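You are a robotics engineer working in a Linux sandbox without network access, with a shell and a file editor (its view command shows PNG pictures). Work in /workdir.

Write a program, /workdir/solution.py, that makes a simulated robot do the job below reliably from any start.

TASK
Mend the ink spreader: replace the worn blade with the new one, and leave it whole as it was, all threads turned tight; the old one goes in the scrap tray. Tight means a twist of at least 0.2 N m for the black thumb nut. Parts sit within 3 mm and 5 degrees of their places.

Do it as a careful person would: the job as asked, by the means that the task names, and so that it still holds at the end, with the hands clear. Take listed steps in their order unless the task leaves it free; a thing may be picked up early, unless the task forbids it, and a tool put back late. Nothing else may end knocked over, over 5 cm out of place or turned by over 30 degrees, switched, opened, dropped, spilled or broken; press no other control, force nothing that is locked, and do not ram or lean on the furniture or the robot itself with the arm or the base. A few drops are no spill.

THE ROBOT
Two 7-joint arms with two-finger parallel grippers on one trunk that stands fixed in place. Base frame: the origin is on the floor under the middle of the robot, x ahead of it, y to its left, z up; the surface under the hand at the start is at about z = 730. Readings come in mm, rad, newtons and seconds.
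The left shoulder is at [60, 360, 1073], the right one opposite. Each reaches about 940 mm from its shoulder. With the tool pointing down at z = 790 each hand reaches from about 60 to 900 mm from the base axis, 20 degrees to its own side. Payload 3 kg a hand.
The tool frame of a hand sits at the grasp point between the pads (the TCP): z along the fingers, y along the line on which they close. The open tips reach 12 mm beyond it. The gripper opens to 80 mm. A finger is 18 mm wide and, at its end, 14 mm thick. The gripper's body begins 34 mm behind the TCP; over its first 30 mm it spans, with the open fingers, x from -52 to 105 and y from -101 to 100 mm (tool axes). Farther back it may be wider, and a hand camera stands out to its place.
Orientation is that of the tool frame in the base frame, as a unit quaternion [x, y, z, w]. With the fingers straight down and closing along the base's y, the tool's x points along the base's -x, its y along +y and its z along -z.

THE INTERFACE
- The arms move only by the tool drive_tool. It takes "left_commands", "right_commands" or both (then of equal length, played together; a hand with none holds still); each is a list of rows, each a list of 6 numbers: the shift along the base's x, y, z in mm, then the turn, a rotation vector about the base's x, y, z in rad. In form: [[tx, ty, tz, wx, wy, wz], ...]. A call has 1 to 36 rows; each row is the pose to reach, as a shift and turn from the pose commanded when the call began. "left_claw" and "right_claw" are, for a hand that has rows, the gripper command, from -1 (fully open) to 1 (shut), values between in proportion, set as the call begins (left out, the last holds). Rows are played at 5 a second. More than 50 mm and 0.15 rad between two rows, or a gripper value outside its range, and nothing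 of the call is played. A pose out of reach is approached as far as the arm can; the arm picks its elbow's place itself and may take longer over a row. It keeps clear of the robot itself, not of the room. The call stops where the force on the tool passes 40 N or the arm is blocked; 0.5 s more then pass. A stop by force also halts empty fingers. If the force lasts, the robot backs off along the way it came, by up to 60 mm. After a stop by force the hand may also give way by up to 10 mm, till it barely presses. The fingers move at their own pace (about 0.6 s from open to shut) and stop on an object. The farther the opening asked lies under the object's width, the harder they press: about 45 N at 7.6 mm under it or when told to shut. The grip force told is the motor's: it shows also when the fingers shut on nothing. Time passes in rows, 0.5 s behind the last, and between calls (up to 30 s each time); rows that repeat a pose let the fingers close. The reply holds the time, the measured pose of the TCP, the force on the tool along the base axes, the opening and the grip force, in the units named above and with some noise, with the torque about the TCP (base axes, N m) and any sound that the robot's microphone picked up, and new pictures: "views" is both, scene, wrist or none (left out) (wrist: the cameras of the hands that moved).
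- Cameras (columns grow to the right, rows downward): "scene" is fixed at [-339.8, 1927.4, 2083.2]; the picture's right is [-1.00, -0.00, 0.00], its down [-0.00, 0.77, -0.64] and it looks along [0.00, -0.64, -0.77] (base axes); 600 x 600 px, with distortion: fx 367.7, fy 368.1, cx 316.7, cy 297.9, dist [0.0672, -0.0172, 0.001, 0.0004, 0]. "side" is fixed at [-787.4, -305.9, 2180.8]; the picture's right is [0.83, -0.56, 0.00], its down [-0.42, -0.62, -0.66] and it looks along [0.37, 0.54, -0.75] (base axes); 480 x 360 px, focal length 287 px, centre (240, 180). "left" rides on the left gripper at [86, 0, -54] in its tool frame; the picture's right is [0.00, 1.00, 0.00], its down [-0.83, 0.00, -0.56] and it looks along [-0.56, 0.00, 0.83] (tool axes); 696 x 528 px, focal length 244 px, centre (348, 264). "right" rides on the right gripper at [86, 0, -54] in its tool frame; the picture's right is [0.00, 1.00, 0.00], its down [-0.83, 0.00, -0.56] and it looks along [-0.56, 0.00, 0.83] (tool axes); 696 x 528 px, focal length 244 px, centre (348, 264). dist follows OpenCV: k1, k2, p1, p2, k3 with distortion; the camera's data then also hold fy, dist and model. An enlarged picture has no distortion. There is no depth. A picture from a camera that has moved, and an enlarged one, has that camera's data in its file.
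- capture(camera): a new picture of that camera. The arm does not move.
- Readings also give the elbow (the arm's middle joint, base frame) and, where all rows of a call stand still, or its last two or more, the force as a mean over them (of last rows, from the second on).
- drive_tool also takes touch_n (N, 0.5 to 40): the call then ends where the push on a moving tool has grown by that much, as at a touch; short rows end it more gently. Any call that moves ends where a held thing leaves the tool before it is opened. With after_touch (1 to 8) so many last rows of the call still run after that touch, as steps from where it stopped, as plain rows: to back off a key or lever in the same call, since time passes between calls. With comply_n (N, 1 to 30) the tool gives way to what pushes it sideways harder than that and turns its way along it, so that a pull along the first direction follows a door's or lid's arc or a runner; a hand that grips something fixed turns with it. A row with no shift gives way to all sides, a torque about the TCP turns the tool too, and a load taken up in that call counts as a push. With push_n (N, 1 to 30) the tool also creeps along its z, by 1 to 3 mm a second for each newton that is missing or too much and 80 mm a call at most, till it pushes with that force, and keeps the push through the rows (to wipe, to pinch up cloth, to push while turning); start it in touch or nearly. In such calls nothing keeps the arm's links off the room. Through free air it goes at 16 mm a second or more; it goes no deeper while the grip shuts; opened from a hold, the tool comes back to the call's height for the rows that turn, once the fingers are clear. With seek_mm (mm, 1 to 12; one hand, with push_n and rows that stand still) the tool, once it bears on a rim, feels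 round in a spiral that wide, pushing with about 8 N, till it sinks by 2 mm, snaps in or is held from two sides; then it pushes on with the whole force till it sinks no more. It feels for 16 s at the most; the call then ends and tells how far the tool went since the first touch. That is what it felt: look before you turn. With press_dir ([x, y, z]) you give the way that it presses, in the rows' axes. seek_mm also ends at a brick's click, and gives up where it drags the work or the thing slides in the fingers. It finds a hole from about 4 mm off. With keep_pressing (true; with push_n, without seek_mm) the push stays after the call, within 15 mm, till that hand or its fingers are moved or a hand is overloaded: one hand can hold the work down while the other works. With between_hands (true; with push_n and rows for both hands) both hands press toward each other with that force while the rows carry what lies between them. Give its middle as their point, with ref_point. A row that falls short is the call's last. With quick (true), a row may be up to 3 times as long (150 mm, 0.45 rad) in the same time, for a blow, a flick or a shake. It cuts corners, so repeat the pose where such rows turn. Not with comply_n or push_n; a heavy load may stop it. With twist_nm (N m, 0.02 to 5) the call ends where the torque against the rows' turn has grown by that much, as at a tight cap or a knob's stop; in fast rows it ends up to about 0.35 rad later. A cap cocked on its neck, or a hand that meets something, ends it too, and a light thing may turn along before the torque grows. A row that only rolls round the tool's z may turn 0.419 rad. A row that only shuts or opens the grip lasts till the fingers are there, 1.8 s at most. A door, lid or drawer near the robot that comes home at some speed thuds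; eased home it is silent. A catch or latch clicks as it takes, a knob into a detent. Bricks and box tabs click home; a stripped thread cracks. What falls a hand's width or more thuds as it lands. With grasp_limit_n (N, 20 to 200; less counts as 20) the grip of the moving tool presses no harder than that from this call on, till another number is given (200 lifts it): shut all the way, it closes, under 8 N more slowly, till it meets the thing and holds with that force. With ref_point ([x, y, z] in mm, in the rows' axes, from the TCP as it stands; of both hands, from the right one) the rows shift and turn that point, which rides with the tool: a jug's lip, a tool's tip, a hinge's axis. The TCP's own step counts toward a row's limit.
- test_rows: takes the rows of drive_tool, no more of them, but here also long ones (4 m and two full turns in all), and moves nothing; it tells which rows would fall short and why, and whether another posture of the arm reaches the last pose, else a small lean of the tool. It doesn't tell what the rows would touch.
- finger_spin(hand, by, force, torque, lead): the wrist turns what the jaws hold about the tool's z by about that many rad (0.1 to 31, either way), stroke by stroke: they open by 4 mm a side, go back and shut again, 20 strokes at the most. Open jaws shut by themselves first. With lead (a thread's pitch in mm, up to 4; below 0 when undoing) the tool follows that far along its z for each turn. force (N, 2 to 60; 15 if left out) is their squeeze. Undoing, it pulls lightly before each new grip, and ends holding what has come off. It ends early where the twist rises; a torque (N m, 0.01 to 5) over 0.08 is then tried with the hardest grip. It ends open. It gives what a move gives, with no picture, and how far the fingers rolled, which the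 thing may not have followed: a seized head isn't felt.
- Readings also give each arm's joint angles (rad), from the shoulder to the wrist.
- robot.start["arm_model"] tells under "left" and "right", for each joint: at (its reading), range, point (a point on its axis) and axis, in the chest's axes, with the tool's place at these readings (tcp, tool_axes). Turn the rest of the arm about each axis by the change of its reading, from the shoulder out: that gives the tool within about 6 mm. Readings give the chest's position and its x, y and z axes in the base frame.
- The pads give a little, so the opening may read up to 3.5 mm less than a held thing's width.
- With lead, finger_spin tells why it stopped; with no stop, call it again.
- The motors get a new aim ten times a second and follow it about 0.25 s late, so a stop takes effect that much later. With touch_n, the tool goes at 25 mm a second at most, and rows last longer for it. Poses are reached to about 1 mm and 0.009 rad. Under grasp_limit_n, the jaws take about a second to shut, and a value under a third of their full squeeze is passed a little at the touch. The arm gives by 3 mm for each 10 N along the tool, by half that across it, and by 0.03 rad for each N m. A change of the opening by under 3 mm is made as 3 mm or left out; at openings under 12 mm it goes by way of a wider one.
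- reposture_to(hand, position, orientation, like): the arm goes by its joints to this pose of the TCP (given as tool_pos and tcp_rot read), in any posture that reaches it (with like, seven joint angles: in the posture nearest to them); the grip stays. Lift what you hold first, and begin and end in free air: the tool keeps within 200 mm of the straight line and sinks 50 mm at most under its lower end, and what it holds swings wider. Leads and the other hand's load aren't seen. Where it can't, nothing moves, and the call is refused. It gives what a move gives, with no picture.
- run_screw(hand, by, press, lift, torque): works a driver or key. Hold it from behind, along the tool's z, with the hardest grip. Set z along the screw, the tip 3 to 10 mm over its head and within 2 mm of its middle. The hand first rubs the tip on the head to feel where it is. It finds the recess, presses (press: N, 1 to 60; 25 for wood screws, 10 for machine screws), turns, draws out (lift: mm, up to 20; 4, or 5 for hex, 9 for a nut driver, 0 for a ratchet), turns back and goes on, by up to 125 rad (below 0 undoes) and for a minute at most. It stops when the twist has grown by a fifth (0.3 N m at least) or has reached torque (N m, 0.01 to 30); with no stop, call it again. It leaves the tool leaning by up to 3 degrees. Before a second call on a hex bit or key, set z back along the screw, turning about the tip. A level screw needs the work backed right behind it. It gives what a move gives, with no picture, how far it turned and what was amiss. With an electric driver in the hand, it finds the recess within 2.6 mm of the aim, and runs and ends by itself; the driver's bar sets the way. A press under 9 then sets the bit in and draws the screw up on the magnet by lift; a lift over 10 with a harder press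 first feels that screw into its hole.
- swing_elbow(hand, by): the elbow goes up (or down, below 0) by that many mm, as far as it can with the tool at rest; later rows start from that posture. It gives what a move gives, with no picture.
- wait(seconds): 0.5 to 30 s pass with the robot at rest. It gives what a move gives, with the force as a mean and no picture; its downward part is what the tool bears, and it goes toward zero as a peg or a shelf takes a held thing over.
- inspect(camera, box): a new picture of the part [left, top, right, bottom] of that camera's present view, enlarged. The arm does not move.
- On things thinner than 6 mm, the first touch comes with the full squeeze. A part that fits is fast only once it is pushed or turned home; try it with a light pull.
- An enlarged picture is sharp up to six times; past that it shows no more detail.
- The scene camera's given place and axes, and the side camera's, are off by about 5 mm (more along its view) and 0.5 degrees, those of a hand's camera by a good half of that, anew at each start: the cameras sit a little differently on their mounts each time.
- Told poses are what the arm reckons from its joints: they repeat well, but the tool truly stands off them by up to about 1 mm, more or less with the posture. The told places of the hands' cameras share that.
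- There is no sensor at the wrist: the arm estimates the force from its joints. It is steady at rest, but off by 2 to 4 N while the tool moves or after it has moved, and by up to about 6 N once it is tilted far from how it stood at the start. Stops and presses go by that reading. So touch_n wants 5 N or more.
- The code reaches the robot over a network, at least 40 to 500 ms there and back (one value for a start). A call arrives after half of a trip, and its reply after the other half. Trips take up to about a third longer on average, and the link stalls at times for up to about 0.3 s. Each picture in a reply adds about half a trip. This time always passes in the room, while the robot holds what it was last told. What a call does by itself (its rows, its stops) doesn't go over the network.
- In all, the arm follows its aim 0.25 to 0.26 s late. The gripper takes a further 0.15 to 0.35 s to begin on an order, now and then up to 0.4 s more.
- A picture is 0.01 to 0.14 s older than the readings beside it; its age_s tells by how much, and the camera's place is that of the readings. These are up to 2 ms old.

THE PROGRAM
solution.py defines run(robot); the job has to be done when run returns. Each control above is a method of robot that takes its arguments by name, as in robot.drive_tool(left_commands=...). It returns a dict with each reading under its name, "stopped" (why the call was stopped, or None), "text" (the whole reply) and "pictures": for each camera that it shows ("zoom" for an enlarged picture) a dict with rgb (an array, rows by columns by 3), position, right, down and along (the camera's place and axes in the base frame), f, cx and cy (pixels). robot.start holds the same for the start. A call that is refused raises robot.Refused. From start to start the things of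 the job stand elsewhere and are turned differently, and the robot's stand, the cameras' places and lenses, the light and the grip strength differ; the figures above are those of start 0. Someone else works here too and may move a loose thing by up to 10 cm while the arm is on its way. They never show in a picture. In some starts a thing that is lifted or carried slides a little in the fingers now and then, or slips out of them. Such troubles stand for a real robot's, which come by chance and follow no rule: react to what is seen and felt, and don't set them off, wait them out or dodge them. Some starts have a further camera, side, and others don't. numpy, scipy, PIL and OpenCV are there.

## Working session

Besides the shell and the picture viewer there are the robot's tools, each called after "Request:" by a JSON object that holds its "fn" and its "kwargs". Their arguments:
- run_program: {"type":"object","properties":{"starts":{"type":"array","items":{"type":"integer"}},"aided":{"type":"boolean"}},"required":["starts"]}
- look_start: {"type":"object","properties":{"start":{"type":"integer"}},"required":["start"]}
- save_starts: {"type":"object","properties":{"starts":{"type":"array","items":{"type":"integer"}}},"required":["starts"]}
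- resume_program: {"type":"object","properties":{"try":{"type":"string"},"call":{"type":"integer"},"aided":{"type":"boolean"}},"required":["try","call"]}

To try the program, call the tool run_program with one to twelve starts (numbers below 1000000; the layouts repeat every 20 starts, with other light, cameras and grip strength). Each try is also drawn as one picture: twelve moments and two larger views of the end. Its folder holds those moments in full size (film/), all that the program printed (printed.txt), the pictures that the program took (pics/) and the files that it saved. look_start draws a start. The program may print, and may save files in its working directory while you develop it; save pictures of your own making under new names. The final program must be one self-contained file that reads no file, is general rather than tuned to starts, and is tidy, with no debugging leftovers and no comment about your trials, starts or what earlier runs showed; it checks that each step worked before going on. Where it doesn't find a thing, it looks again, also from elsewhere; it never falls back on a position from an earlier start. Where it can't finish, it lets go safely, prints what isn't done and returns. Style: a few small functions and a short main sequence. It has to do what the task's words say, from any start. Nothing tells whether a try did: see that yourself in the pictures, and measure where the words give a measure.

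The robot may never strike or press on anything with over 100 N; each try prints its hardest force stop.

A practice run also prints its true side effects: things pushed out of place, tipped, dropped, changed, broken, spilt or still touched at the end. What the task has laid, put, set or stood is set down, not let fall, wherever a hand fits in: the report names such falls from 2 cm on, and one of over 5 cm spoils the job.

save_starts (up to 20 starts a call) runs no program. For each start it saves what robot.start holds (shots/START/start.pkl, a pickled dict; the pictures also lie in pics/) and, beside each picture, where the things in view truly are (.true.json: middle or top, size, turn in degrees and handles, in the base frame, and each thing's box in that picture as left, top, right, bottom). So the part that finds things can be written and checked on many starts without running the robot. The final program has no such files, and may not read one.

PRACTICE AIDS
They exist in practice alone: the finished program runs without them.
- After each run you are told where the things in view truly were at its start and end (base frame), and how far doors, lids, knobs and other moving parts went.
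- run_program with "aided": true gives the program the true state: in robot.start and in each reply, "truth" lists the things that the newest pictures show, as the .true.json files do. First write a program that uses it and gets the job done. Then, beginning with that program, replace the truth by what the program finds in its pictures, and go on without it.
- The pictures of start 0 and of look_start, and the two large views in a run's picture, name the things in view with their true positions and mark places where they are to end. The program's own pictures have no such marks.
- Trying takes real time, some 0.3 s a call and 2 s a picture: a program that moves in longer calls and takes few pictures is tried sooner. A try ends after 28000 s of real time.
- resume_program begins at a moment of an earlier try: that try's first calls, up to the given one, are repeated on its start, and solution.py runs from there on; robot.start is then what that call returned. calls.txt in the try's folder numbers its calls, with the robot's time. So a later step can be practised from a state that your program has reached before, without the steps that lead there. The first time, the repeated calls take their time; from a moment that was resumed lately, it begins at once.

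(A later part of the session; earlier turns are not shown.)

```bash
cd /workdir; sed -n 380,720p dev/main.py
```

```text
        self.shoulder = np.array([60.0, 360.0 * self.sign, 0.0])
        self.bench = BENCH      # the bench and the studs as this arm reckons them
        self.studs = None
        self.load = None        # the part in the hand, and its row in the tool frame
        self.grasp = None
        self.read(robot.start)
        self.first_joints = self.joints
        picture = robot.start["pictures"][side]
        axes = np.array([picture[k] for k in ("right", "down", "along")])
        self.mount = np.r_[axes @ (picture["position"] - self.pos), 0, 0, 0]
        self.first_view, self.first_rot = View(picture, self.pos, self.mount), self.rot

    def read(self, reply):
        self.pos = np.array(reply[self.side + "_tool_pos"], float)
        self.rot = Rotation.from_quat(reply[self.side + "_tcp_rot"])
        self.joints = [float(angle) for angle in reply[self.side + "_joint angles"]]
        wrist = self.sign * np.degrees(self.joints[6])
        self.yaw = wrap(yaw_of(self.rot), angle_of(self.pos - self.shoulder) + wrist)
        self.width = reply[self.side + "_grip_width"]
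        self.stopped = reply["stopped"]
        self.reply = {k: v for k, v in reply.items() if k not in ('pictures', 'arm_model', 'truth')}  # dev

    def show(self, tag):  # dev
        r = self.reply  # dev
        note(tag, self.side[0], 't', r['t'], np.round(self.pos, 1), 'yaw', round(self.yaw, 1), 'w', self.width, r[self.side + '_grasp_force'], 'F', np.array(r[self.side + '_contact_force']), 'Tz', r[self.side + '_wrist_torque'][2], 'q', np.round(r[self.side + '_joint angles'], 1)[[0, 2, 3, 6]], (self.stopped or '').replace('the force on the tool changed by as much as was asked', 'TOUCH').split('; the commanded')[0][:200], [l for l in r['text'].split('\n') if not l.startswith(('left', 'right', 'chest', 't:', 'stopped'))] or '')  # dev

    def reaches(self, points, margin=0):
        return np.linalg.norm((points - self.shoulder)[..., :2], axis=-1) <= REACH - margin

    def within_reach(self, p, margin=25):
        """The nearest point to `p` that is comfortably within reach."""
        excess = max(0, apart(p, self.shoulder) - REACH + margin)
        return p - excess * unit(at_height(p - self.shoulder, 0))

    def facing(self, part, row):
        """The orientation for gripping a part; on a fitted strip the camera is on this arm's own side."""
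        slope = Rotation.from_rotvec(-np.arcsin(row.along[2]) * row.left)
        return slope * down(angle_of(row.along if part.is_nut else -self.sign * row.along))

    def play(self, rows, **options):
        options[self.side + "_commands"] = np.array(rows, float).tolist()
        self.read(self.robot.drive_tool(**options))
        if self.stopped and 'touch_n' not in options and 'twist_nm' not in options: self.show('   STOP')  # dev
        if self.load and not self.holds(self.load):
            raise Trouble(f"the {self.load.name} slipped out of the hand")

    def move(self, pos, rot=None, step=30.0, share=1.0, **options):
        """Go straight to a pose (or a share of the way); tell whether the move ran to its end."""
        shift, turn, lean = pos - self.pos, 0.0, np.zeros(3)
        if rot is not None:
            turn = wrap(yaw_of(rot) - self.yaw)
            if abs(turn) > 20:
                turn = wrap(yaw_of(rot), angle_of(pos - self.shoulder) - 45 * self.sign) - self.yaw
            lean = (about_z(-turn) * rot * self.rot.inv()).as_rotvec()
        count = int(max(np.linalg.norm(shift) / step, abs(turn) / 7.5, np.linalg.norm(lean) / 0.03)) + 1
        rows = [np.r_[k * shift, (about_z(k * turn) * Rotation.from_rotvec(k * lean)).as_rotvec()]
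                for k in share * np.r_[1:count + 1, count] / count]
        self.play(rows[:36], **options)
        if count > 35 and not self.stopped:
            return self.move(pos, rot, step, **options)
        return not self.stopped

    def go(self, pos, rot=None, step=30.0):
        for _ in range(3):
            require(self.move(pos, rot, step), "a move was stopped")
            if np.linalg.norm(pos - self.pos) < 4 and (rot is None or (rot * self.rot.inv()).magnitude() < 0.05):
                return
            note('  SHORT of', pos, rot is not None and yaw_of(rot), self.joints); self.show('  ')  # dev
        raise Trouble("a place is out of reach")

    def rise(self, height=TRAVEL):
        if self.pos[2] < self.bench + height - 3:
            self.go(at_height(self.pos, self.bench + height), step=15)

    def travel(self, pos, rot=None):
        """Up, across and down; the crossing keeps in front of whatever stands behind the spreader."""
        self.rise()
        start, over = self.pos, at_height(pos, max(pos[2], self.bench + TRAVEL))
        back = self.studs.middle[0] + 15 if self.studs else np.inf
        if apart(start, over) > 40:
            if start[0] > back + 5:
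                self.go(np.r_[back, start[1:]])
            if over[0] > back + 5:
                self.go(np.r_[back, over[1:]], rot)
        self.go(over, rot)
        if over[2] > pos[2]:
            self.go(pos, step=15)

    def settle(self, pos, rot):
        """Work off the last fraction of a millimetre."""
        for _ in range(8):
            if apart(pos, self.pos) < 0.3 and abs(pos - self.pos)[2] < 1 and (rot * self.rot.inv()).magnitude() < 0.006:
                break
            require(self.move(pos, rot, share=0.5), "a move was stopped short")
        note('    settle', _, self.pos - pos, np.degrees((rot * self.rot.inv()).as_rotvec()))  # dev

    def lower(self, z, force=6.0):
        """Straight down until it touches or gets to `z`; tell whether it touched."""
        return not self.move(at_height(self.pos, z), step=2, touch_n=force)

    def brush(self, start, shift):
        """Come down at `start`, or on what lies there, and push gently sideways."""
        self.travel(at_height(start, self.bench + TRAVEL), down(0))
        self.lower(start[2])
        self.move(self.pos + shift, step=5, touch_n=10)
        self.rise()

    def jaws(self, opening):
        self.play([np.zeros(6)], **{self.side + "_claw": float(np.clip(1 - opening / 40, -1, 1))})

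    def holds(self, part):
        """Whether the opening fits a part; one that has fallen may be held on edge."""
        return (part.height if part.perched else part.width) - 4 < self.width < part.width + 2.5

    def roll(self, angle, step=23.0, **options):
        """Turn on the spot, counter-clockwise as seen from above; tell whether it ran to its end."""
        count = int(abs(angle) / step) + 1
        self.play([np.r_[0, 0, 0, UP * np.radians(angle) * k / count] for k in range(1, count + 1)], **options)
        return not self.stopped

    def stroke_start(self, angle):
        """The yaw from which a stroke by this angle begins."""
        return -45 * self.sign - np.sign(angle) * SWEEP / 2

    def stroke(self, nut, angle, step=23.0, **options):
        """Grip a nut, turn it, let go and turn back; tell whether the turn ran to its end."""
        self.jaws(0)
        require(self.holds(nut), "the fingers do not get hold of a nut")
        free = self.roll(angle, step, **options)
        self.show('  stroke %.2f' % nut.undone)  # dev
        nut.undone = max(0.0, nut.undone + (self.yaw - self.stroke_start(angle)) / 360 * LEAD)
        self.jaws(nut.width + 10)
        self.roll(self.stroke_start(angle) - self.yaw)
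        return free

    def spin_off(self):
        """One more stroke and a light pull; tell whether the nut has come off in the hand."""
        self.read(self.robot.finger_spin(hand=self.side, by=-np.radians(SWEEP), lead=-LEAD, force=20))
        self.show('  spin')  # dev
        return "come off" in (self.stopped or "")

    def is_wound(self):
        """Whether the shoulder has wandered round, which costs the hand much of its turn."""
        return abs(self.joints[2]) > 1.7

    def home(self):
        """Out of the other arm's way, and back into the usual posture."""
        place = np.array([400, 420 * self.sign, self.bench + 290])
        if apart(self.pos, place) > 10:
            self.rise(150)
            self.travel(place, down(0))
        if self.is_wound():
            self.show('  wound')  # dev
            self.read(self.robot.reposture_to(hand=self.side, position=place.tolist(),
                                              orientation=down(0).as_quat().tolist(), like=self.first_joints))
            self.show('  unwound')  # dev

    def look(self, box=None):
        """A picture, or an enlarged part of one, taken once the hand has come to rest."""
        self.read(self.robot.wait(seconds=0.5))
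        if box:
            return View(self.robot.inspect(camera=self.side, box=box)["pictures"]["zoom"], self.pos, self.mount)
        view = View(self.robot.capture(camera=self.side)["pictures"][self.side], self.pos, self.mount)
        keep(view, 'look')  # dev
        return view

    def look_closely(self, point, span):
        """An enlarged picture of a small feature that lies within `span` of a point."""
        corners = point + grid(span + 6, span + 6).reshape(-1, 3)
        first = self.first_view.set_mount(self.mount)
        pixels = first.project(first.tcp + (self.first_rot * self.rot.inv()).apply(corners - self.pos))
        full = np.array(first.rgb.shape[1::-1], float)
        size = full * np.clip((np.ptp(pixels, axis=0) / full).max(), 1 / 6, 1)
        corner = np.clip((pixels.min(0) + pixels.max(0) - size) / 2, 0, full - size)
        return self.look([int(v) for v in np.r_[corner, corner + size]])

    def sight(self, outline, guess, span):
        """Find a small feature near `guess`: the eye, a point on the ray to it, and the score."""
        view = self.look_closely(guess, span)
        return view.eye, *match([view], outline, guess, span)

    def measure(self, part, guess, span, doubt=0.05):
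        """The row of a part's holes, which should lie within `span` of the guess."""
        outline = ring_outline if part.is_nut else hole_outline
        found = [(k, *self.sight(outline, guess.point(k), span)) for k in part.marks]
        sightings = [(k, eye, point) for k, eye, point, score in found if score > SURE]
        require(len(sightings) > len(part.marks) / 2, f"the {part.name} is not where it should be")
        row, miss = fit_row(sightings, guess, doubt)
        note('   measure', part.name, row.middle - guess.middle, (row.along - guess.along) * 65, miss)  # dev
        require(miss < 1.0, f"the {part.name} does not lie as it should")
        return row

    def held_row(self):
        return Row(self.pos + self.rot.apply(self.grasp.middle), self.rot.apply(self.grasp.along))

    def take(self, part, row):
        """Note that the hand holds a part, and where."""
        self.load = part
        self.grasp = Row(*self.rot.inv().apply([row.middle - self.pos, row.along]))

    def pose_for(self, row, over=0.0, centred=False):
        """The tool pose that brings the held part's holes, or its middle, this far over a row."""
        now = self.held_row()
        turn = about_z(wrap(angle_of(row.along) - angle_of(now.along)))
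        rot = Rotation.from_rotvec(np.cross(turn.apply(now.along), row.along)) * turn * self.rot
        holes = row.middle - centred * self.load.offset * row.left
        return holes + over * UP - rot.apply(self.grasp.middle), rot

    def release(self):
        part, self.load = self.load, None
        self.jaws(part.width + 8)
        self.rise()


# ---------------------------------------------------------------- the job

class Job:
    def __init__(self, robot):
        self.arms = [Arm(robot, "left"), Arm(robot, "right")]
        self.nuts = [Part("thumb nut", 28, 28, 15.2, seat=43, marks=(0,), stud=k) for k in (-1, 1, 0)]
        self.bar = Part("clamp bar", 200, 22, 10, seat=33, marks=(-1, 0, 1), colour="grey")
        self.worn = Part("worn blade", 200, 50, 9, seat=24, marks=(-1, 0, 1), offset=13, colour="orange")
        self.new = Part("new blade", 200, 50, 9, seat=24, marks=(-1, 0, 1), offset=13, colour="green")
        self.tray = Part("scrap tray", 245, 95, 25, colour="red")
        self.cradle = Part("cradle", 270, 140, 49, offset=-32)
        self.studs = None
        self.spots = self.bare = None       # a grid of points, and which of them lie on free bench

    # ------------------------------------------------------------ getting to know the bench

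    def survey(self):
        """Find the spreader by its three nuts, the tray, the new blade and the free parts of the bench."""
        views = [arm.first_view for arm in self.arms]
        for x in (470, 590):
            for arm in self.arms:
                arm.go(np.array([x, 190 * arm.sign, BENCH + 290]), down(0))
                views.append(arm.look())
        rows = [found for found in map(self.spot_spreader, views) if found[0]]
        require(rows, "the spreader is not to be seen")
        self.studs = self.cradle.loose = max(rows, key=lambda found: found[1])[0].at_height(BENCH)
        for arm in self.arms:
            arm.studs = self.studs
        for part in (self.new, self.tray):
            found = [find_oblong(view, part, self.studs.middle + part.height * UP, 480) for view in views]
            part.loose = max(found, key=lambda f: f[1])[0]
        self.spots = self.studs.middle + grid(400, 2)
        front = abs(self.cradle.distance(self.studs, self.spots) - 60) < 40
        self.bare = sum(bare_map(view.plan(self.spots), front) for view in views) >= 0
        self.bare &= np.any([view.plan(self.spots).max(-1) > 0 for view in views], axis=0)
        self.bare |= self.gap(self.spots) < 28
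        note('survey', self.studs, self.new.loose, self.tray.loose)  # dev

    def spot_spreader(self, view):
        """The row of nuts, directed so that the blade sticks out to its left, and its score."""
        nut = self.nuts[0]
        points = np.array([650, 0, BENCH + nut.seat + nut.height]) + grid(330, 1)
        row, score = find_row(nut_map(view.plan(points)), points)
        note('   row', row, score)  # dev
        for along in (row.along, -row.along) if row else ():
            if shows(view, self.worn, Row(at_height(row.middle, BENCH + self.bar.seat), along)) > 0.4:
                return Row(row.middle, along), score
        return None, 0.0

    def calibrate(self, arm):
        """Learn how the camera sits and where the studs are, from the nuts seen from several sides."""
        self.step_aside(arm)
        top = self.nuts[0].seat + self.nuts[0].height
        row, views = self.studs.at_height(arm.bench + top), []
        arm.jaws(80)
        for yaw, height in ((0, 105), (55, 120), (-65, 105), (-135, 120)):
            arm.travel(at_height(arm.within_reach(row.middle, 50), arm.bench + height), down(yaw * arm.sign))
            views.append(arm.look())
        mount, row = fit_mount(views, arm.mount, row, 16)
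        arm.jaws(0)
        nearest = min((row.point(k) for k in (-1, 0, 1)), key=lambda p: apart(p, arm.shoulder))
        arm.travel(arm.within_reach(nearest, 0) + (TIP + 20) * UP, down(0))
        require(arm.lower(row.middle[2] + TIP - 12), "the hand does not find the top of a nut")
        arm.bench = arm.pos[2] - TIP - top
        arm.rise()
        arm.mount, row = fit_mount(views, mount, row.at_height(arm.bench + top), 2)
        note('calibrated', arm.side, arm.bench, arm.mount[:3], np.degrees(arm.mount[3:]), row)  # dev
        self.studs = self.cradle.loose = arm.studs = row.at_height(arm.bench)

    def step_aside(self, arm):
        for other in self.arms:
            if other is not arm or other.is_wound():
                other.home()

    def arm_for(self, *points):
        """The arm that reaches the first point and, as well as may be, the others."""
        arm = min(self.arms, key=lambda a: (not a.reaches(points[0]), max(apart(p, a.shoulder) for p in points)))
        self.step_aside(arm)
        return arm

    def gap(self, points, ignoring=None, fingers=False):
        """How far points are from the things known to be on the bench."""
        things = [self.cradle, self.tray, self.new, self.worn, self.bar, *self.nuts]
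        return np.min([t.distance(t.loose, points, fingers) for t in things if t.loose and t is not ignoring], axis=0)

    def seated(self, arm, part):
        """The row of a part's holes when it is fitted."""
        return Row(arm.studs.point(part.stud) + (part.seat + part.undone + part.height) * UP, arm.studs.along)

    def find(self, part):
        """Look for a loose part: first where it was last seen, then all round."""
        last = part.middle(part.loose)
        around = [self.studs.middle + [x, y, 0] for x in (-110, 40) for y in (-240, 0, 240)]
        for place in [last] + sorted(around, key=lambda p: apart(p, last)):
            arm = self.arm_for(place)
            row = self.spot(arm, part, place)
            lost = place is last and last[2] > arm.bench + part.height + 6
            if part.is_strip and (self.is_wedged(part, row) if row else lost):
                self.rake(place)
                row = self.spot(self.arm_for(place), part, place)
            if row:
                fitted = part.is_fitted(row, self.seated(arm, part))
                part.perched = not fitted and row.middle[2] + SPACING * abs(row.along[2]) > arm.bench + part.height + 6
                part.loose = None if fitted else row
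                note('   found', 'fitted' * bool(fitted), 'perched' * bool(part.perched))  # dev
                return
        raise Trouble(f"the {part.name} is not to be seen")

    def spot(self, arm, part, place):
        """The row of a part that lies about this place, at whatever height, or None."""
        over = arm.within_reach(np.array([min(place[0] - 30, self.studs.middle[0]), place[1], arm.bench + 200]), 60)
        near, views = at_height(place, arm.bench + part.height), []
        arm.jaws(80)
        for side in (50, -50) if part.marks else (0,):
            arm.travel(over + [0, side * arm.sign, 0], down(0))
            views.append(arm.look())
        if not part.marks:
            row, score = find_oblong(views[0], part, near, 280)
            return row if score > 0.6 else None
        spots, points = relief(views, part, near)
        if part.is_nut:
            for other in self.nuts:
                if other is not part:
                    spots[other.distance(other.loose or self.seated(arm, other), points) < 0] = 0
            note('   nut', len(SHOTS), points[spots == spots.max()][0], spots.max())  # dev
            return Row(points[spots == spots.max()][0], heading(0)) if spots.max() > 0.05 else None
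        seat = self.seated(arm, part)
```

```bash
cd /workdir; sed -n 720,1060p dev/main.py
```

```text
        seat = self.seated(arm, part)
        row, score = find_row(spots, points)
        note('   strip', len(SHOTS), part.name, row, score, [shows(view, part, self.seated(arm, part)) for view in views])  # dev
        if score < 0.5:
            studs = seat.at_height((seat.middle[2] + arm.bench + STUD_TIP) / 2)
            row, score = max((find_caught_row(spots, points, studs.point(k)) for k in part.marks), key=lambda f: f[1])
            note('   caught', row, score)  # dev
        if score < 0.5:
            fitted = apart(place, seat.middle) < 170 and min(shows(view, part, seat) for view in views) > 0.5
            return seat if fitted else None
        return max((Row(row.middle, sign * row.along) for sign in (1, -1)),
                   key=lambda r: shows(views[0], part, r) if part.offset else r.along @ part.loose.along)

    def is_wedged(self, strip, row):
        """Whether a strip lies so close along the front of the cradle that no finger fits in between."""
        x, y, z = [self.studs.along, self.studs.left, UP] @ (strip.middle(row) - self.studs.middle)
        parallel = abs(row.along @ self.studs.along) > 0.95
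        return parallel and abs(x) < 130 and 35 < y < 62 + strip.width / 2 and z < 32

    def rake(self, place):
        """Brush a strip off the spreader's edge, draw it away from the cradle, and topple it if it stands on edge."""
        k = np.clip((place - self.studs.middle) @ self.studs.along // SPACING + 0.5, -1.5, 1.5)
        arm = self.arm_for(self.studs.point(k))
        away, start = arm.studs.left, arm.studs.point(k) + TIP * UP
        slot = start + 51 * away
        arm.jaws(0)
        arm.brush(start + (self.worn.seat + 2) * UP, 45 * away)
        arm.travel(slot + 45 * UP)
        if arm.lower(slot[2] + 4):
            arm.show('  rake')  # dev
            arm.move(arm.pos + 32 * away, step=3, push_n=6)
        arm.brush(slot + 19 * UP, 60 * away)
        arm.show('  raked')  # dev

    def sight_studs(self, arm, part):
        """Look afresh at the studs that a part goes on: the spreader has some play in its cradle."""
        tips = arm.studs.at_height(arm.bench + STUD_TIP)
        views = {part.stud + k: [] for k in part.marks}
        arm.jaws(80)
        for yaw in (-50, 0, 50):
            arm.travel(arm.within_reach(at_height(tips.point(part.stud), arm.bench + TRAVEL), 5), down(yaw))
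            for k in views:
                views[k].append(arm.look_closely(tips.point(k), 3))
        found = [(k, *match(views[k], stud_outline, tips.point(k), 3)) for k in views]
        sightings = [(k, point + UP, point) for k, point, score in found if score > 0.7 * SURE]
        require(len(sightings) > len(views) / 2, "the studs are not to be seen")
        row, miss = fit_row(sightings, tips, 0.05)
        note('   studs', row.middle - tips.middle, (row.along - tips.along) * 65, miss)  # dev
        require(miss < 0.8, "the views of the studs do not agree")
        arm.studs = row.at_height(arm.bench)

    # ------------------------------------------------------------ moving parts

    def best_grip(self, part, row):
        """The row, turned if it is a nut's, and the shift along it at which the hand has room."""
        def room(option):
            turned, shift = option
            tcp = part.middle(turned) + shift * turned.along
            fingers = self.gap(tcp + np.outer([-1, 1], turned.left) * (part.width / 2 + 14), part)
            palm = min(apart(tcp + d * turned.left, self.studs.point(k)) for d in range(-90, 91, 30) for k in (-1, 0, 1))
            return min(15, fingers.min(), palm - 25 if part.is_nut else 15)

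        if not part.loose:
            return row, 0
        if part.is_nut:
            options = [(Row(row.middle, heading(a)), 0) for a in (0, 30, -30, 60, -60, 90)]
        else:
            options = [(row, shift) for shift in (0, 24, -24, 12, -12)]
        return sorted(options, key=room, reverse=True)[part.balks % len(options)]

    def pick(self, arm, part):
        """Take hold of a part, wherever it lies, and lift it."""
        row = part.loose or self.seated(arm, part)
        if part.loose and not part.perched:
            row = row.at_height(arm.bench + part.height)
        row, shift = self.best_grip(part, row)

        def grip_at(row):
            return part.middle(row) + shift * row.along + (GRIP - part.height) * UP

        arm.jaws(part.width + 14)
        arm.travel(grip_at(row) + 32 * UP, arm.facing(part, row))
        if part.perched:
            with suppress(Trouble):     # the holes of a leaning part do not match their outline
                row = arm.measure(part, row, 7, doubt=5.0)
        elif part.loose:
            row = arm.measure(part, row, 7)
        arm.settle(at_height(grip_at(row), arm.pos[2]), arm.facing(part, row))
        arm.lower(grip_at(row)[2] - 13 * part.perched)
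        arm.show('  at grip')  # dev
        if arm.pos[2] > grip_at(row)[2] + 2:
            part.balks += 1
            raise Trouble(f"something is in the way of the {part.name}")
        if part.loose and not part.perched:
            row = arm.measure(part, row, 3)
        arm.jaws(0)
        arm.show('  gripped')  # dev
        require(arm.holds(part), f"the hand does not hold the {part.name}")
        arm.take(part, row)
        part.balks = 0
        if not arm.move(arm.pos + 30 * UP, step=4, touch_n=25):
            arm.lower(grip_at(row)[2])
            arm.release()
            raise Trouble(f"the {part.name} does not come up")
        arm.show('  lifted')  # dev

    def carrier(self, part, goal):
        """An arm that reaches both a part and its goal; if need be, the part is first laid on a better place."""
        for _ in range(3):
            if part.loose:
                self.find(part)
            arm = self.arm_for(part.middle(part.loose or self.studs), goal)
            if arm.reaches(goal) and not part.perched:
                return arm
            self.pick(arm, part)
            self.park(arm, goal)
        raise Trouble(f"the {part.name} is out of reach")

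    def place_for(self, part, arm, goal):
        """A free place with room for the fingers, well clear of the cradle and, if possible, in reach of the goal's arm."""
        taken = np.float32(~self.bare | (self.gap(self.spots, part, fingers=True) < 0))
        allowed = (self.spots[..., 0] < self.studs.middle[0] - 70) & arm.reaches(self.spots, margin=20)
        allowed &= arm.sign * self.spots[..., 1] > -190
        k, away = (2.4 * (part.stud or arm.sign), 135) if part.is_nut else (0, 165)
        aim = self.studs.point(k) + away * self.studs.left
        options = []
        for along in [heading(0)] if part.is_nut else [self.studs.along, -arm.sign * heading(0)]:
            shape = part.distance(Row(np.zeros(3), along), grid(120, 2), fingers=True) < 12
            fits = allowed & (cv2.filter2D(taken, -1, np.float32(shape), borderType=cv2.BORDER_REPLICATE) < 0.5)
            options += [Row(p, along) for p in self.spots[fits]]
        require(options, f"there is no room for the {part.name}")
        user = arm if goal is None or arm.reaches(goal) else self.arms[arm is self.arms[0]]
        return min(options, key=lambda row: (not user.reaches(row.middle, margin=20), apart(row.middle, aim)))

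    def park(self, arm, goal=None):
        """Set the part in the hand down on a free place; if it touches down early, try another."""
        part = arm.load
        if arm.width < part.width - 4:
            return self.lay_flat(arm, goal)
        for slack in (6, 13, 25):
            place = self.place_for(part, arm, goal).at_height(arm.bench + part.height)
            arm.travel(*arm.pose_for(place, over=25))
            if arm.lower(arm.bench + GRIP - 7) and (part.perched or arm.pos[2] < arm.bench + GRIP + slack):
                arm.show('  parked')  # dev
                part.loose, part.perched = place, False
                return arm.release()
            self.bare &= part.distance(place, self.spots) > 0
        raise Trouble(f"the {part.name} can't be set down")

    def lay_flat(self, arm, goal):
        """Stand a part that is held on edge on a free place, and tip it over."""
        part = arm.load
        place = self.place_for(part, arm, goal).at_height(arm.bench + part.height)
        pos, rot = arm.pose_for(place)
        arm.rise(TRAVEL + part.width)
        arm.travel(at_height(pos + part.width / 2 * place.left, arm.pos[2]), rot)
        arm.lower(arm.bench + TIP)
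        arm.show('  on edge')  # dev
        part.loose, part.perched, arm.load = place, False, None
        arm.jaws(60)
        arm.rise(TIP + 0.8 * part.width)
        arm.move(arm.pos - 45 * place.left, step=5, touch_n=10)
        arm.rise()

    def let_go(self):
        """Empty both hands, setting down what they carry, and raise them; look for what has slipped out."""
        for arm in self.arms:
            part = arm.load
            if part and arm.holds(part):
                self.park(arm)
            elif part:
                part.loose = arm.held_row()
                arm.release()
                self.find(part)
            elif arm.pos[2] < arm.bench + TRAVEL - 3:
                arm.jaws(arm.width + 8)
                arm.rise()

    # ------------------------------------------------------------ the steps

    def reach_round(self, nut, angle):
        """Put the open jaws round a nut on its stud, ready for strokes by this angle."""
        arm = self.arm_for(self.studs.point(nut.stud))
        rot, row = down(arm.stroke_start(angle)), self.seated(arm, nut)
        arm.jaws(nut.width + 14)
        arm.travel(row.middle + 32 * UP, rot)
        nut.loose = row     # to be looked for if it is not there
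        centre = at_height(arm.measure(nut, row, 4).middle, arm.bench + nut.seat + GRIP + 2)
        nut.loose = None
        arm.settle(at_height(centre, arm.pos[2]), rot)
        require(not arm.lower(centre[2], force=9), "something is in the way of a nut")
        return arm

    def unscrew(self, nut):
        if nut.loose:
            self.carrier(nut, self.studs.point(nut.stud))
        if nut.loose:
            return
        arm = self.reach_round(nut, SWEEP)
        while nut.undone < THREAD - 1:
            require(arm.stroke(nut, SWEEP), "a nut does not turn")
        place = at_height(arm.pos, arm.bench + nut.seat + nut.undone + GRIP)
        for _ in range(6):
            arm.move(place, down(arm.stroke_start(SWEEP)))
            if arm.spin_off():
                nut.undone = THREAD
                arm.take(nut, Row(arm.pos, heading(arm.yaw)))
                arm.jaws(0)
                return self.park(arm)
            arm.roll(arm.stroke_start(SWEEP) - arm.yaw)
        raise Trouble("a nut does not come off")

    def lift_bar(self):
        arm = self.carrier(self.bar, self.studs.middle)
        self.pick(arm, self.bar)
        self.park(arm)

    def scrap_worn_blade(self):
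        self.find(self.tray)
        if self.worn.loose and self.worn_blade_in_tray():
            return
        tray = self.tray.loose._replace(along=self.tray.loose.along * np.sign(self.tray.loose.along[0]))
        arm = self.carrier(self.worn, tray.middle)
        self.pick(arm, self.worn)
        arm.travel(*arm.pose_for(Row(tray.middle, -arm.sign * tray.along), over=self.worn.height + 12, centred=True))
        floor = arm.bench + TRAY_FLOOR + GRIP
        require(arm.lower(floor - 8) and arm.pos[2] < floor + 6, "the worn blade does not go into the tray")
        arm.show('  in tray')  # dev
        walls = np.array([[tray.middle + d * tray.along + side * tray.left - 5 * UP for d in range(-80, -30, 5)]
                          for side in (-42, 42)])
        note('   walls', tint(arm.look().plan(walls), "red").mean(1))  # dev
        require(tint(arm.look().plan(walls), "red").mean(1).min() > 0.5, "the tray is no longer there")
        self.worn.loose = arm.held_row()
        arm.release()

    def worn_blade_in_tray(self):
        blade = self.worn.loose
        ends = self.worn.middle(blade) + np.outer([-1, 1], blade.along) * self.worn.length / 2
        note('   ends', self.tray.distance(self.tray.loose, ends), ends[:, 2])  # dev
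        return self.tray.distance(self.tray.loose, ends).max() < -8 and ends[:, 2].max() < BENCH + self.tray.height

    def bring_over_studs(self, part):
        """Fetch a part and hold it with its holes just over the tips of the studs."""
        arm = self.carrier(part, part.middle(Row(self.studs.point(part.stud), self.studs.along)))
        self.sight_studs(arm, part)
        self.pick(arm, part)
        tips = self.seated(arm, part).at_height(arm.bench + STUD_TIP + part.height)
        if part.is_nut:
            tips = Row(tips.middle, about_z(arm.stroke_start(-SWEEP) - arm.yaw).apply(arm.held_row().along))
        arm.travel(*arm.pose_for(tips, over=15))
        expected = arm.held_row()
        row = arm.measure(part, expected, 5, doubt=0.05 if part.is_nut else 1.0)
        require(apart(row.middle, expected.middle) < 1.6 or not part.is_nut, "a nut has slid in the fingers")
        arm.take(part, row)
        arm.settle(*arm.pose_for(tips, over=3))
        return arm

    def fit_strip(self, part):
        arm = self.bring_over_studs(part)
        seat = self.seated(arm, part)
        for _ in range(3):
            arm.lower(arm.pose_for(seat)[0][2] - 4, force=12)
            arm.show('  seated')  # dev
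            note('   seat error', arm.held_row().middle - seat.middle)  # dev
            if arm.held_row().middle[2] < seat.middle[2] + 2.5:
                part.loose = None
                return arm.release()
        raise Trouble(f"the {part.name} does not go down on the studs")

    def start_nut(self, nut):
        arm = self.bring_over_studs(nut)
        note('   grasp', arm.grasp.middle)  # dev
        require(arm.lower(arm.pos[2] - 10), "a nut does not meet its stud")
        note('   nut bottom over tip', arm.held_row().middle - arm.studs.point(nut.stud) - (STUD_TIP + nut.height) * UP)  # dev
        place = arm.pos
        arm.load = nut.loose = None
        for _ in range(3):
            arm.stroke(nut, -SWEEP, step=8, push_n=5)
            arm.move(place)

    def screw_on(self, nut):
        """Run a nut down till it meets its seat, snug it as far as the pads hold, and feel that it is tight."""
        if nut.loose:
            self.start_nut(nut)
        arm = self.reach_round(nut, -SWEEP)
        while nut.undone > 0.7:
            arm.stroke(nut, -SWEEP)
        for _ in range(10):
            if not arm.stroke(nut, -SWEEP, step=6, twist_nm=TORQUE):
                arm.stroke(nut, -60, step=2.5, twist_nm=2 * TORQUE)
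                if not arm.stroke(nut, -40, step=2.5, twist_nm=TORQUE):
                    nut.undone = 0.0
                    arm.rise()
                    return arm.measure(nut, self.seated(arm, nut), 2.5)
        raise Trouble("a nut does not get tight")

    def stand_clear(self):
        for arm in self.arms:
            arm.home()


def attempt(robot, job, step, *arguments):
    """Carry out a step, beginning it afresh if it goes wrong; return the last complaint if it never works."""
    for _ in range(TRIES):
        try:
            job.let_go()
            step(*arguments)
            return None
        except (Trouble, robot.Refused) as trouble:
            complaint = str(trouble)
            note('TROUBLE', trouble); print('retry:', step.__name__, trouble)  # dev
            [arm.look() for arm in job.arms if arm.pos[2] < 1000]  # dev
    return complaint


def run(robot):
    job = Job(robot)
    steps = [("finding the spreader", job.survey),
             *[(f"finding the studs with the {arm.side} hand", job.calibrate, arm) for arm in job.arms],
             *[(f"taking nut {nut.stud + 2} off", job.unscrew, nut) for nut in job.nuts],
             ("taking the clamp bar off", job.lift_bar),
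             ("putting the worn blade in the scrap tray", job.scrap_worn_blade),
             ("fitting the new blade", job.fit_strip, job.new),
             ("fitting the clamp bar", job.fit_strip, job.bar),
             *[(f"screwing nut {nut.stud + 2} on", job.screw_on, nut) for nut in job.nuts]]
    for index, (name, *step) in enumerate(steps):
        note('=====', index, name, 'calls', robot.calls)  # dev
        dump(job, index, robot)  # dev
        complaint = attempt(robot, job, *step)
        if complaint:
            print(f"Stopped while {name}: {complaint}. Not done:", "; ".join(s[0] for s in steps[index:]))
            break
    else:
        print("The blade is replaced and the three nuts are tight.")
    if attempt(robot, job, job.stand_clear):
        print("Not done: taking the hands away.")
```

```bash
cd /workdir; cat dev/l.sh; cat dev/x_slip3.py; for s in 5 10; do echo "#### $s"; cat runs/042_start$s/printed.txt | tail -20; awk '/===== 7/,0' runs/042_start$s/log.txt | grep -v "^    match\|settle" | cut -c1-220 | head -70; done
```

```text
#!/bin/bash
grep -av "match\|settle\|stroke\|oblong" $1/log.txt | sed 's/Row(middle=array//; s/along=array//; s/stopped in row.*hand): //; s/ Tz.*q \[[^]]*\]//; s/np.float32//g' | cut -c1-${2:-150}

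import random
SLIP = dict(nut=0.0, strip=0.9, most=2)
_Job = Job
class Job(_Job):
    def __init__(s, robot):
        super().__init__(robot); robot.job = s
        robot.rnd = random.Random(int(s.arms[0].first_view.rgb.sum()) + SEED)
SEED = 3
class Counted(Counted):
    due = None; carried = None; drops = 0; now = 0
    def drive_tool(s, **o):
        side = 'left' if 'left_commands' in o else 'right'; arm = s.job.arms[side == 'right']; key = side + '_commands'; rows = np.array(o[key]); part = arm.load
        def play(**k): s.calls += 1; return s._r.drive_tool(**k)
        if part is not s.carried:
            s.carried, s.due = part, None
            if part and part.name == 'worn blade' and not part.loose and s.drops < SLIP['most'] and s.rnd.random() < SLIP['nut' if part.is_nut else 'strip']:
                s.due = s.rnd.uniform(0, 4) if part.is_nut and not part.loose else s.rnd.uniform(7, 14)
        if s.due is None or not np.abs(rows).max() or 'push_n' in o: return play(**o)
        if s.due > len(rows) - 1: s.due -= len(rows) - 1; return play(**o)
        k = int(s.due); s.due = None; base = np.zeros(6)
        if k:
            r = play(**dict(o, **{key: rows[:k].tolist()})); base = rows[k - 1]
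            if r['stopped']: return r
        rest = [np.r_[q[:3] - base[:3], (Rotation.from_rotvec(q[3:]) * Rotation.from_rotvec(base[3:]).inv()).as_rotvec()].tolist() for q in rows[k:k + 2]]
        r = play(**dict(o, **{key: rest, side + '_claw': 1 - (part.width + 6) / 40})); s.drops += 1
        r = play(**{key: [[0] * 6] * 6}); r = play(**{key: [[0] * 6], side + '_claw': 1})
        s.calls += 1; c = s._r.capture(camera='scene')
        name = {'thumb nut': 'black thumb nut', 'clamp bar': 'long clamp bar'}.get(part.name, part.name)
        note('DROP', len(SHOTS), part.name, part.stud, 'hand', np.round(np.array(r[side + '_tool_pos']) - s.job.studs.middle), [(np.round(np.array(t['centre']) - s.job.studs.middle).tolist(), t['yaw'], t['tilt']) for t in c.get('truth', []) if t['name'].endswith(name)])
        return dict(r, stopped='the held thing left the tool')

_dump = dump
def dump(job, i, robot):
    if i > 7: raise SystemExit
    _dump(job, i, robot)
#### 5
retry: scrap_worn_blade the worn blade slipped out of the hand
retry: scrap_worn_blade the worn blade slipped out of the hand
retry: scrap_worn_blade the worn blade is not to be seen
retry: scrap_worn_blade the worn blade is not to be seen
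retry: scrap_worn_blade the worn blade is not to be seen
retry: scrap_worn_blade the worn blade does not lie as it should
retry: scrap_worn_blade the worn blade is not to be seen
retry: scrap_worn_blade the worn blade does not lie as it should
Stopped while putting the worn blade in the scrap tray: the worn blade does not lie as it should. Not done: putting the worn blade in the scrap tray; fitting the new blade; fitting the clamp bar; screwing nut 1 on; screwing nut 3 on; screwing nut 2 on
===== 7 putting the worn blade in the scrap tray calls 252
    oblong 64 scrap tray [732.  381.  754.8] 169.0 0.94
   found  
  at grip l t 521.4 [718.   91.  769.2] yaw -89.8 w 64.0 0.1 F [1.9 1.3 1. ] Tz -0.06 q [ 0.2  0.2  1.5 -1. ]  
  gripped l t 523.2 [718.   91.  769.1] yaw -89.8 w 49.7 40.6 F [2.3 1.3 1.3] Tz -0.09 q [ 0.2  0.2  1.5 -1. ]  
  lifted l t 525.7 [717.8  91.  799. ] yaw -89.8 w 49.7 40.2 F [-0.6 -0.8 -0.3] Tz -0.19 q [ 0.2  0.2  1.5 -1. ]  
DROP 64 worn blade 0 hand [-13.  -0.  87.] [([-14.0, -0.0, 27.0], -90.0, 0)]
   STOP l t 530.7 [717.8  90.9 817.9] yaw -89.8 w 0.0 31.0 F [2.  0.  1.7] Tz -0.11 q [ 0.2  0.3  1.5 -1. ] the held thing left the tool 
TROUBLE the worn blade slipped out of the hand
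   strip 67 worn blade Row(middle=array([731.62,  88.8 , 759.8 ]), along=array([ 0.05, -1.  , -0.08])) 0.17 [np.float32(0.53638804), np.float32(0.69116366)]
   caught Row(middle=array([729.73,  90.35, 767.8 ]), along=array([-0.02,  1.  , -0.05])) 0.25
   found fitted 
    oblong 68 scrap tray [732.  381.  754.8] 169.0 0.94
   found  
  at grip l t 564.0 [718.   91.3 769. ] yaw -90.0 w 63.7 0.0 F [1.7 0.7 2.2] Tz -0.09 q [ 0.2  0.2  1.5 -1.1]  
  gripped l t 565.8 [717.9  91.2 768.9] yaw -90.0 w 49.7 40.4 F [2.  0.6 2.3] Tz -0.07 q [ 0.2  0.2  1.5 -1.1]  
  lifted l t 568.3 [718.3  91.1 799.4] yaw -90.0 w 49.7 39.7 F [ 0.8 -0.6 -0.9] Tz 0.09 q [ 0.2  0.2  1.5 -1.1]  
DROP 68 worn blade 0 hand [-9. 79. 86.] [([-44.0, 30.0, 18.0], -86.0, 27)]
   STOP l t 575.7 [721.8 170.4 817.5] yaw -68.6 w 0.0 30.5 F [2.1 0.5 1.9] Tz -0.26 q [ 0.1  0.2  1.6 -0.8] the held thing left the tool 
TROUBLE the worn blade slipped out of the hand
   strip 71 worn blade Row(middle=array([696.85, 122.6 , 757.8 ]), along=array([-0.06,  1.  , -0.05])) 0.57 [np.float32(0.9519651), np.float32(0.7853564)]
  rake l t 612.0 [680.  188.9 756.9] yaw -0.0 w 0.0 30.7 F [-0.2  0.1  1.9] Tz -0.07 q [ 0.3 -0.   1.8  0.2] stopped in row 18 (left hand): TOUCH 
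  raked l t 630.1 [620.  188.5 817.5] yaw -0.0 w 0.0 31.9 F [ 0.6 -1.1  0.9] Tz -0.08 q [ 0.4 -0.1  2.1  0.3]  
   strip 73 worn blade Row(middle=array([722.35, 101.1 , 751.8 ]), along=array([ 0.94, -0.3 ,  0.14])) 0.02 [np.float32(0.0), np.float32(0.0)]
   caught Row(middle=array([764.34, 103.5 , 754.8 ]), along=array([ 0.52, -0.82, -0.25])) 0.09
   strip 75 worn blade Row(middle=array([664.24, 119.7 , 736.8 ]), along=array([ 0.11, -0.99,  0.  ])) 0.39 [np.float32(0.0), np.float32(0.01405406)]
   caught Row(middle=array([664.24, 119.7 , 736.8 ]), along=array([ 0.11, -0.99,  0.  ])) 0.39
   strip 77 worn blade Row(middle=array([667.24, 121.2 , 737.8 ]), along=array([-0.11,  0.99, -0.05])) 0.15 [np.float32(0.10939681), np.float32(0.04908807)]
   caught Row(middle=array([667.24, 121.2 , 737.8 ]), along=array([-0.11,  0.99, -0.05])) 0.15
   strip 79 worn blade Row(middle=array([722.74, 168.7 , 741.8 ]), along=array([ 0.97, -0.21,  0.07])) 0.01 [np.float32(0.0), np.float32(0.0)]
   caught Row(middle=array([722.74, 168.7 , 741.8 ]), along=array([ 0.97, -0.21,  0.07])) 0.01
   strip 81 worn blade Row(middle=array([726.74, 168.7 , 741.8 ]), along=array([-0.98,  0.19, -0.1 ])) 0.01 [np.float32(0.0), np.float32(0.008641051)]
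   caught Row(middle=array([726.74, 168.7 , 741.8 ]), along=array([-0.98,  0.19, -0.1 ])) 0.01
   strip 83 worn blade Row(middle=array([694.24,  45.2 , 778.2 ]), along=array([ 0.95, -0.07,  0.3 ])) 0.04 [np.float32(0.0), np.float32(0.0)]
   caught Row(middle=array([728.24,  26.2 , 755.2 ]), along=array([ 0.93, -0.37, -0.02])) 0.1
   strip 85 worn blade Row(middle=array([670.24,   4.2 , 790.2 ]), along=array([ 0.91, -0.38,  0.15])) 0.04 [np.float32(0.04420765), np.float32(0.28116736)]
   caught Row(middle=array([664.21,  15.7 , 786.2 ]), along=array([-0.97, -0.15,  0.2 ])) 0.13
TROUBLE the worn blade is not to be seen
    oblong 87 scrap tray [732.  381.  754.8] 169.0 0.94
   found  
   ends [245.84  77.08] [811.26 811.59]
   strip 89 worn blade Row(middle=array([705.35, 143.6 , 766.8 ]), along=array([ 0.69, -0.59,  0.43])) 0.02 [np.float32(0.0), np.float32(0.0)]
   caught Row(middle=array([764.34, 103.5 , 754.8 ]), along=array([ 0.52, -0.82, -0.25])) 0.07
  raked l t 773.0 [619.8 188.  817.9] yaw -0.1 w 0.0 31.0 F [1.9 0.9 1.2] Tz -0.02 q [ 0.4 -0.1  2.1  0.2]  
   strip 91 worn blade Row(middle=array([720.85, 143.6 , 749.8 ]), along=array([0.88, 0.41, 0.23])) 0.02 [np.float32(0.0), np.float32(0.0)]
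   caught Row(middle=array([764.84, 103.5 , 753.8 ]), along=array([ 0.53, -0.81, -0.26])) 0.08
   strip 93 worn blade Row(middle=array([664.24, 118.2 , 739.8 ]), along=array([ 0.11, -0.99, -0.05])) 0.24 [np.float32(0.0), np.float32(0.0019051465)]
   caught Row(middle=array([664.24, 118.2 , 739.8 ]), along=array([ 0.11, -0.99, -0.05])) 0.24
   strip 95 worn blade Row(middle=array([668.24, 119.2 , 737.8 ]), along=array([ 0.16, -0.99, -0.01])) 0.3 [np.float32(0.20118389), np.float32(0.1716815)]
   caught Row(middle=array([668.24, 119.2 , 737.8 ]), along=array([ 0.16, -0.99, -0.01])) 0.3
   strip 97 worn blade Row(middle=array([719.74, 170.7 , 744.8 ]), along=array([ 0.98, -0.16,  0.12])) 0.01 [np.float32(0.0), np.float32(0.0)]
   caught Row(middle=array([719.74, 170.7 , 744.8 ]), along=array([ 0.98, -0.16,  0.12])) 0.01
   strip 99 worn blade Row(middle=array([728.74, 176.2 , 739.8 ]), along=array([-0.99,  0.07, -0.07])) 0.03 [np.float32(0.001471738), np.float32(0.07664638)]
   caught Row(middle=array([728.74, 176.2 , 739.8 ]), along=array([-0.99,  0.07, -0.07])) 0.03
   strip 101 worn blade Row(middle=array([693.74,  50.7 , 779.2 ]), along=array([0.95, 0.01, 0.31])) 0.04 [np.float32(0.0), np.float32(0.0)]
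   caught Row(middle=array([727.74,  25.2 , 757.2 ]), along=array([ 0.93, -0.37, -0.02])) 0.1
   strip 103 worn blade Row(middle=array([648.24, -12.3 , 746.2 ]), along=array([-0.69, -0.72,  0.03])) 0.02 [np.float32(0.24934201), np.float32(0.17010123)]
   caught Row(middle=array([664.71,  19.7 , 785.2 ]), along=array([-0.98, -0.1 ,  0.19])) 0.13
TROUBLE the worn blade is not to be seen
    oblong 105 scrap tray [732.  381.  754.8] 169.0 0.94
   found  
   ends [245.84  77.08] [811.26 811.59]
   strip 107 worn blade Row(middle=array([789.35, 110.6 , 749.8 ]), along=array([ 0.18, -0.95, -0.24])) 0.08 [np.float32(0.0), np.float32(0.011956725)]
   caught Row(middle=array([789.35, 110.6 , 749.8 ]), along=array([ 0.18, -0.95, -0.24])) 0.08
  raked l t 917.2 [619.4 188.5 817.2] yaw -0.1 w 0.0 31.0 F [1.4 0.2 2.4] Tz -0.05 q [ 0.5 -0.2  2.1  0.2]  
   strip 109 worn blade Row(middle=array([786.85, 111.1 , 752.8 ]), along=array([-0.19,  0.95,  0.25])) 0.09 [np.float32(0.0), np.float32(0.0)]
   caught Row(middle=array([786.85, 111.1 , 752.8 ]), along=array([-0.19,  0.95,  0.25])) 0.09
   strip 111 worn blade Row(middle=array([663.24, 121.2 , 744.8 ]), along=array([ 0.1 , -0.99,  0.09])) 0.73 [np.float32(0.0), np.float32(0.0)]
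  rake l t 962.0 [680.7 123.3 752.4] yaw -0.1 w 0.0 31.0 F [1.8 0.4 2. ] Tz -0.08 q [ 0.5 -0.1  1.7  0.3] stopped in row 20 (left hand): TOUCH 
  raked l t 980.2 [619.6 123.4 816.9] yaw 0.3 w 0.0 30.8 F [0.9 0.4 0.8] Tz 0.01 q [ 0.6 -0.2  2.   0.3]  
#### 10
retry: scrap_worn_blade the worn blade slipped out of the hand
retry: scrap_worn_blade the worn blade slipped out of the hand
retry: scrap_worn_blade something is in the way of the worn blade
retry: scrap_worn_blade something is in the way of the worn blade
retry: scrap_worn_blade something is in the way of the worn blade
retry: scrap_worn_blade something is in the way of the worn blade
retry: scrap_worn_blade something is in the way of the worn blade
retry: scrap_worn_blade something is in the way of the worn blade
Stopped while putting the worn blade in the scrap tray: something is in the way of the worn blade. Not done: putting the worn blade in the scrap tray; fitting the new blade; fitting the clamp bar; screwing nut 1 on; screwing nut 3 on; screwing nut 2 on
===== 7 putting the worn blade in the scrap tray calls 250
    oblong 64 scrap tray [627.  278.5 755.2] 168.0 0.94
   found  
  at grip l t 538.3 [568.   -9.7 769.8] yaw -90.0 w 63.9 0.0 F [-1.3  0.5 -0.2] Tz 0.05 q [ 0.7 -0.1  1.9 -1. ]  
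  gripped l t 540.2 [567.9  -9.7 769.6] yaw -90.0 w 49.6 38.3 F [-0.7 -0.1 -0.3] Tz 0.05 q [ 0.7 -0.1  1.9 -1. ]  
  lifted l t 542.9 [567.9  -9.5 799.6] yaw -90.0 w 49.6 38.0 F [-2.3  1.1 -2.3] Tz 0.01 q [ 0.7 -0.1  1.9 -1. ]  
DROP 64 worn blade 0 hand [-13.   1.  88.] [([-13.0, 0.0, 28.0], -90.0, 0)]
   STOP l t 548.1 [567.8  -9.5 818.2] yaw -90.0 w 0.0 25.7 F [-0.9 -0.5 -0.6] Tz 0.03 q [ 0.7 -0.1  1.9 -1. ] the held thing left the tool 
TROUBLE the worn blade slipped out of the hand
   strip 67 worn blade Row(middle=array([581.22, -10.03, 761.2 ]), along=array([-0.01,  1.  ,  0.  ])) 0.32 [np.float32(0.660902), np.float32(0.6703624)]
   caught Row(middle=array([581.42, -10.2 , 766.2 ]), along=array([ 0.  , -1.  , -0.08])) 0.33
   found fitted 
    oblong 68 scrap tray [627.  277.5 755.2] 168.0 0.94
   found  
  at grip l t 602.3 [567.9  -9.2 769.7] yaw -89.8 w 63.9 0.1 F [-1.4  0.5  0.5] Tz -0.06 q [ 0.6  0.1  1.9 -0.9]  
  gripped l t 604.1 [567.8  -9.2 769.7] yaw -89.8 w 49.6 38.2 F [-1.5  0.6  1.4] Tz -0.12 q [ 0.6  0.1  1.9 -0.9]  
  lifted l t 606.7 [568.2  -8.8 799.5] yaw -89.8 w 49.6 38.1 F [-1.5 -0.2 -2.8] Tz 0.05 q [ 0.6  0.1  1.9 -0.9]  
DROP 68 worn blade 0 hand [-8. 53. 88.] [([-37.0, 37.0, 20.0], -90.0, 42)]
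   STOP l t 613.5 [572.9  42.8 818.4] yaw -75.9 w 0.0 29.6 F [-1.3 -0.5 -0.2] Tz 0.05 q [ 0.5  0.   2.  -0.8] the held thing left the tool 
TROUBLE the worn blade slipped out of the hand
   strip 71 worn blade Row(middle=array([551.43,  27.77, 760.2 ]), along=array([ 0.01,  1.  , -0.02])) 0.98 [np.float32(0.95555556), np.float32(0.93853813)]
  rake l t 651.8 [530.2  22.6 751.3] yaw -0.0 w 0.0 29.6 F [-1.3  0.2  1.1] Tz 0.12 q [ 0.8 -0.1  2.1  0.5] stopped in row 22 (left hand): TOUCH 
  raked l t 670.2 [470.1  23.8 818.2] yaw -0.0 w 0.0 29.4 F [-1.8 -0.3 -1.1] Tz 0.04 q [ 0.9 -0.2  2.3  0.6]  
   strip 73 worn blade Row(middle=array([512.43,  26.77, 736.2 ]), along=array([ 0.02,  1.  , -0.02])) 1.0 [np.float32(0.2805353), np.float32(0.30969712)]
   found  
    oblong 74 scrap tray [627.  277.5 755.2] 168.0 0.95
   found  
   ends [322.24 125.74] [737.71 734.69]
   strip 76 worn blade Row(middle=array([511.44,  26.56, 740.2 ]), along=array([ 0.03,  1.  , -0.02])) 0.86 [np.float32(0.2743197), np.float32(0.23255518)]
  rake l t 722.8 [529.1  23.  751.5] yaw -0.5 w 0.0 29.2 F [-0.1  0.9  0.7] Tz 0.15 q [ 0.7 -0.1  2.1  0.5] stopped in row 21 (left hand): TOUCH 
  SHORT of [499.9  23.  818.2] False [0.794, 0.45, -0.127, 2.208, 0.119, 0.485, 0.567]
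   l t 727.9 [497.4  23.1 814.6] yaw -0.5 w 0.0 29.4 F [-2.2 -0.2  0.2] Tz 0.12 q [ 0.8 -0.1  2.2  0.6]  
  raked l t 742.2 [469.7  22.9 818. ] yaw 0.1 w 0.0 29.8 F [-2.3  0.3 -1.2] Tz 0.1 q [ 0.8 -0.1  2.3  0.6]  
   strip 78 worn blade Row(middle=array([497.44,  26.56, 737.2 ]), along=array([-0.03,  1.  , -0.03])) 0.85 [np.float32(0.28070542), np.float32(0.01057754)]
   found  
   measure worn blade [-0.96 -0.97  0.  ] [-0.93 -0.04 -0.01] 0.04
  at grip l t 771.5 [482.7  49.2 751.6] yaw -87.7 w 63.9 0.1 F [-0.3  0.5  1.1] Tz 0.1 q [ 0.6  0.   2.3 -0.8] stopped in row 16 (left hand): TOUCH 
TROUBLE something is in the way of the worn blade
    oblong 83 scrap tray [627.  277.5 755.2] 168.0 0.95
   found  
   ends [325.07 130.89] [740.25 734.15]
   strip 85 worn blade Row(middle=array([496.94,  25.17, 738.2 ]), along=array([-0.05,  1.  ,  0.02])) 0.84 [np.float32(0.23755355), np.float32(0.24621642)]
   found  
   measure worn blade [-0.27  0.3   0.02] [ 0.66  0.03 -0.02] 0.06
  at grip l t 819.8 [483.5  37.2 751.4] yaw -87.6 w 63.9 0.5 F [-1.5 -0.5  1.3] Tz 0.1 q [ 0.5  0.1  2.2 -0.7] stopped in row 17 (left hand): TOUCH 
TROUBLE something is in the way of the worn blade
    oblong 90 scrap tray [627.  277.5 755.2] 168.0 0.94
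   found  
   ends [326.29 133.2 ] [736.66 739.74]
   strip 92 worn blade Row(middle=array([496.96,  25.47, 739.2 ]), along=array([-0.05,  1.  ,  0.  ])) 0.82 [np.float32(0.25127575), np.float32(0.1952396)]
   found  
   measure worn blade [-0.16  0.24  0.02] [ 0.19  0.01 -0.02] 0.07
  at grip l t 868.0 [483.8  25.  751.3] yaw -87.2 w 63.9 0.1 F [-0.5 -0.2  0.8] Tz 0.09 q [ 0.4  0.2  2.2 -0.6] stopped in row 17 (left hand): TOUCH 
TROUBLE something is in the way of the worn blade
    oblong 97 scrap tray [627.  277.5 755.2] 168.0 0.94
   found  
   ends [326.1 132.6] [739.2 739.2]
   strip 99 worn blade Row(middle=array([497.98,  25.87, 737.2 ]), along=array([ 0.05, -1.  ,  0.  ])) 0.85 [np.float32(0.16704902), np.float32(0.25683445)]
   found  
   measure worn blade [-1.24 -0.02  0.04] [ 0.14  0.01 -0.03] 0.18
  at grip l t 916.0 [484.4  13.1 751.4] yaw -87.2 w 63.9 0.1 F [-1.7 -0.2  1.8] Tz 0.19 q [ 0.3  0.3  2.2 -0.5] stopped in row 17 (left hand): TOUCH 
TROUBLE something is in the way of the worn blade
    oblong 104 scrap tray [627.  277.5 755.2] 168.0 0.94
   found  
   ends [325.5  131.99] [737.2 737.2]
   strip 106 worn blade Row(middle=array([497.49,  26.27, 738.2 ]), along=array([-0.04,  1.  , -0.02])) 0.86 [np.float32(0.26900324), np.float32(0.099314615)]
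   found  
   measure worn blade [-0.86 -0.59 -0.01] [-0.42 -0.02  0.01] 0.06
  at grip l t 963.7 [484.8   1.1 751.5] yaw -87.2 w 63.9 0.0 F [-2.4 -1.   1.3] Tz 0.01 q [ 0.3  0.4  2.1 -0.4] stopped in row 15 (left hand): TOUCH 
TROUBLE something is in the way of the worn blade
```

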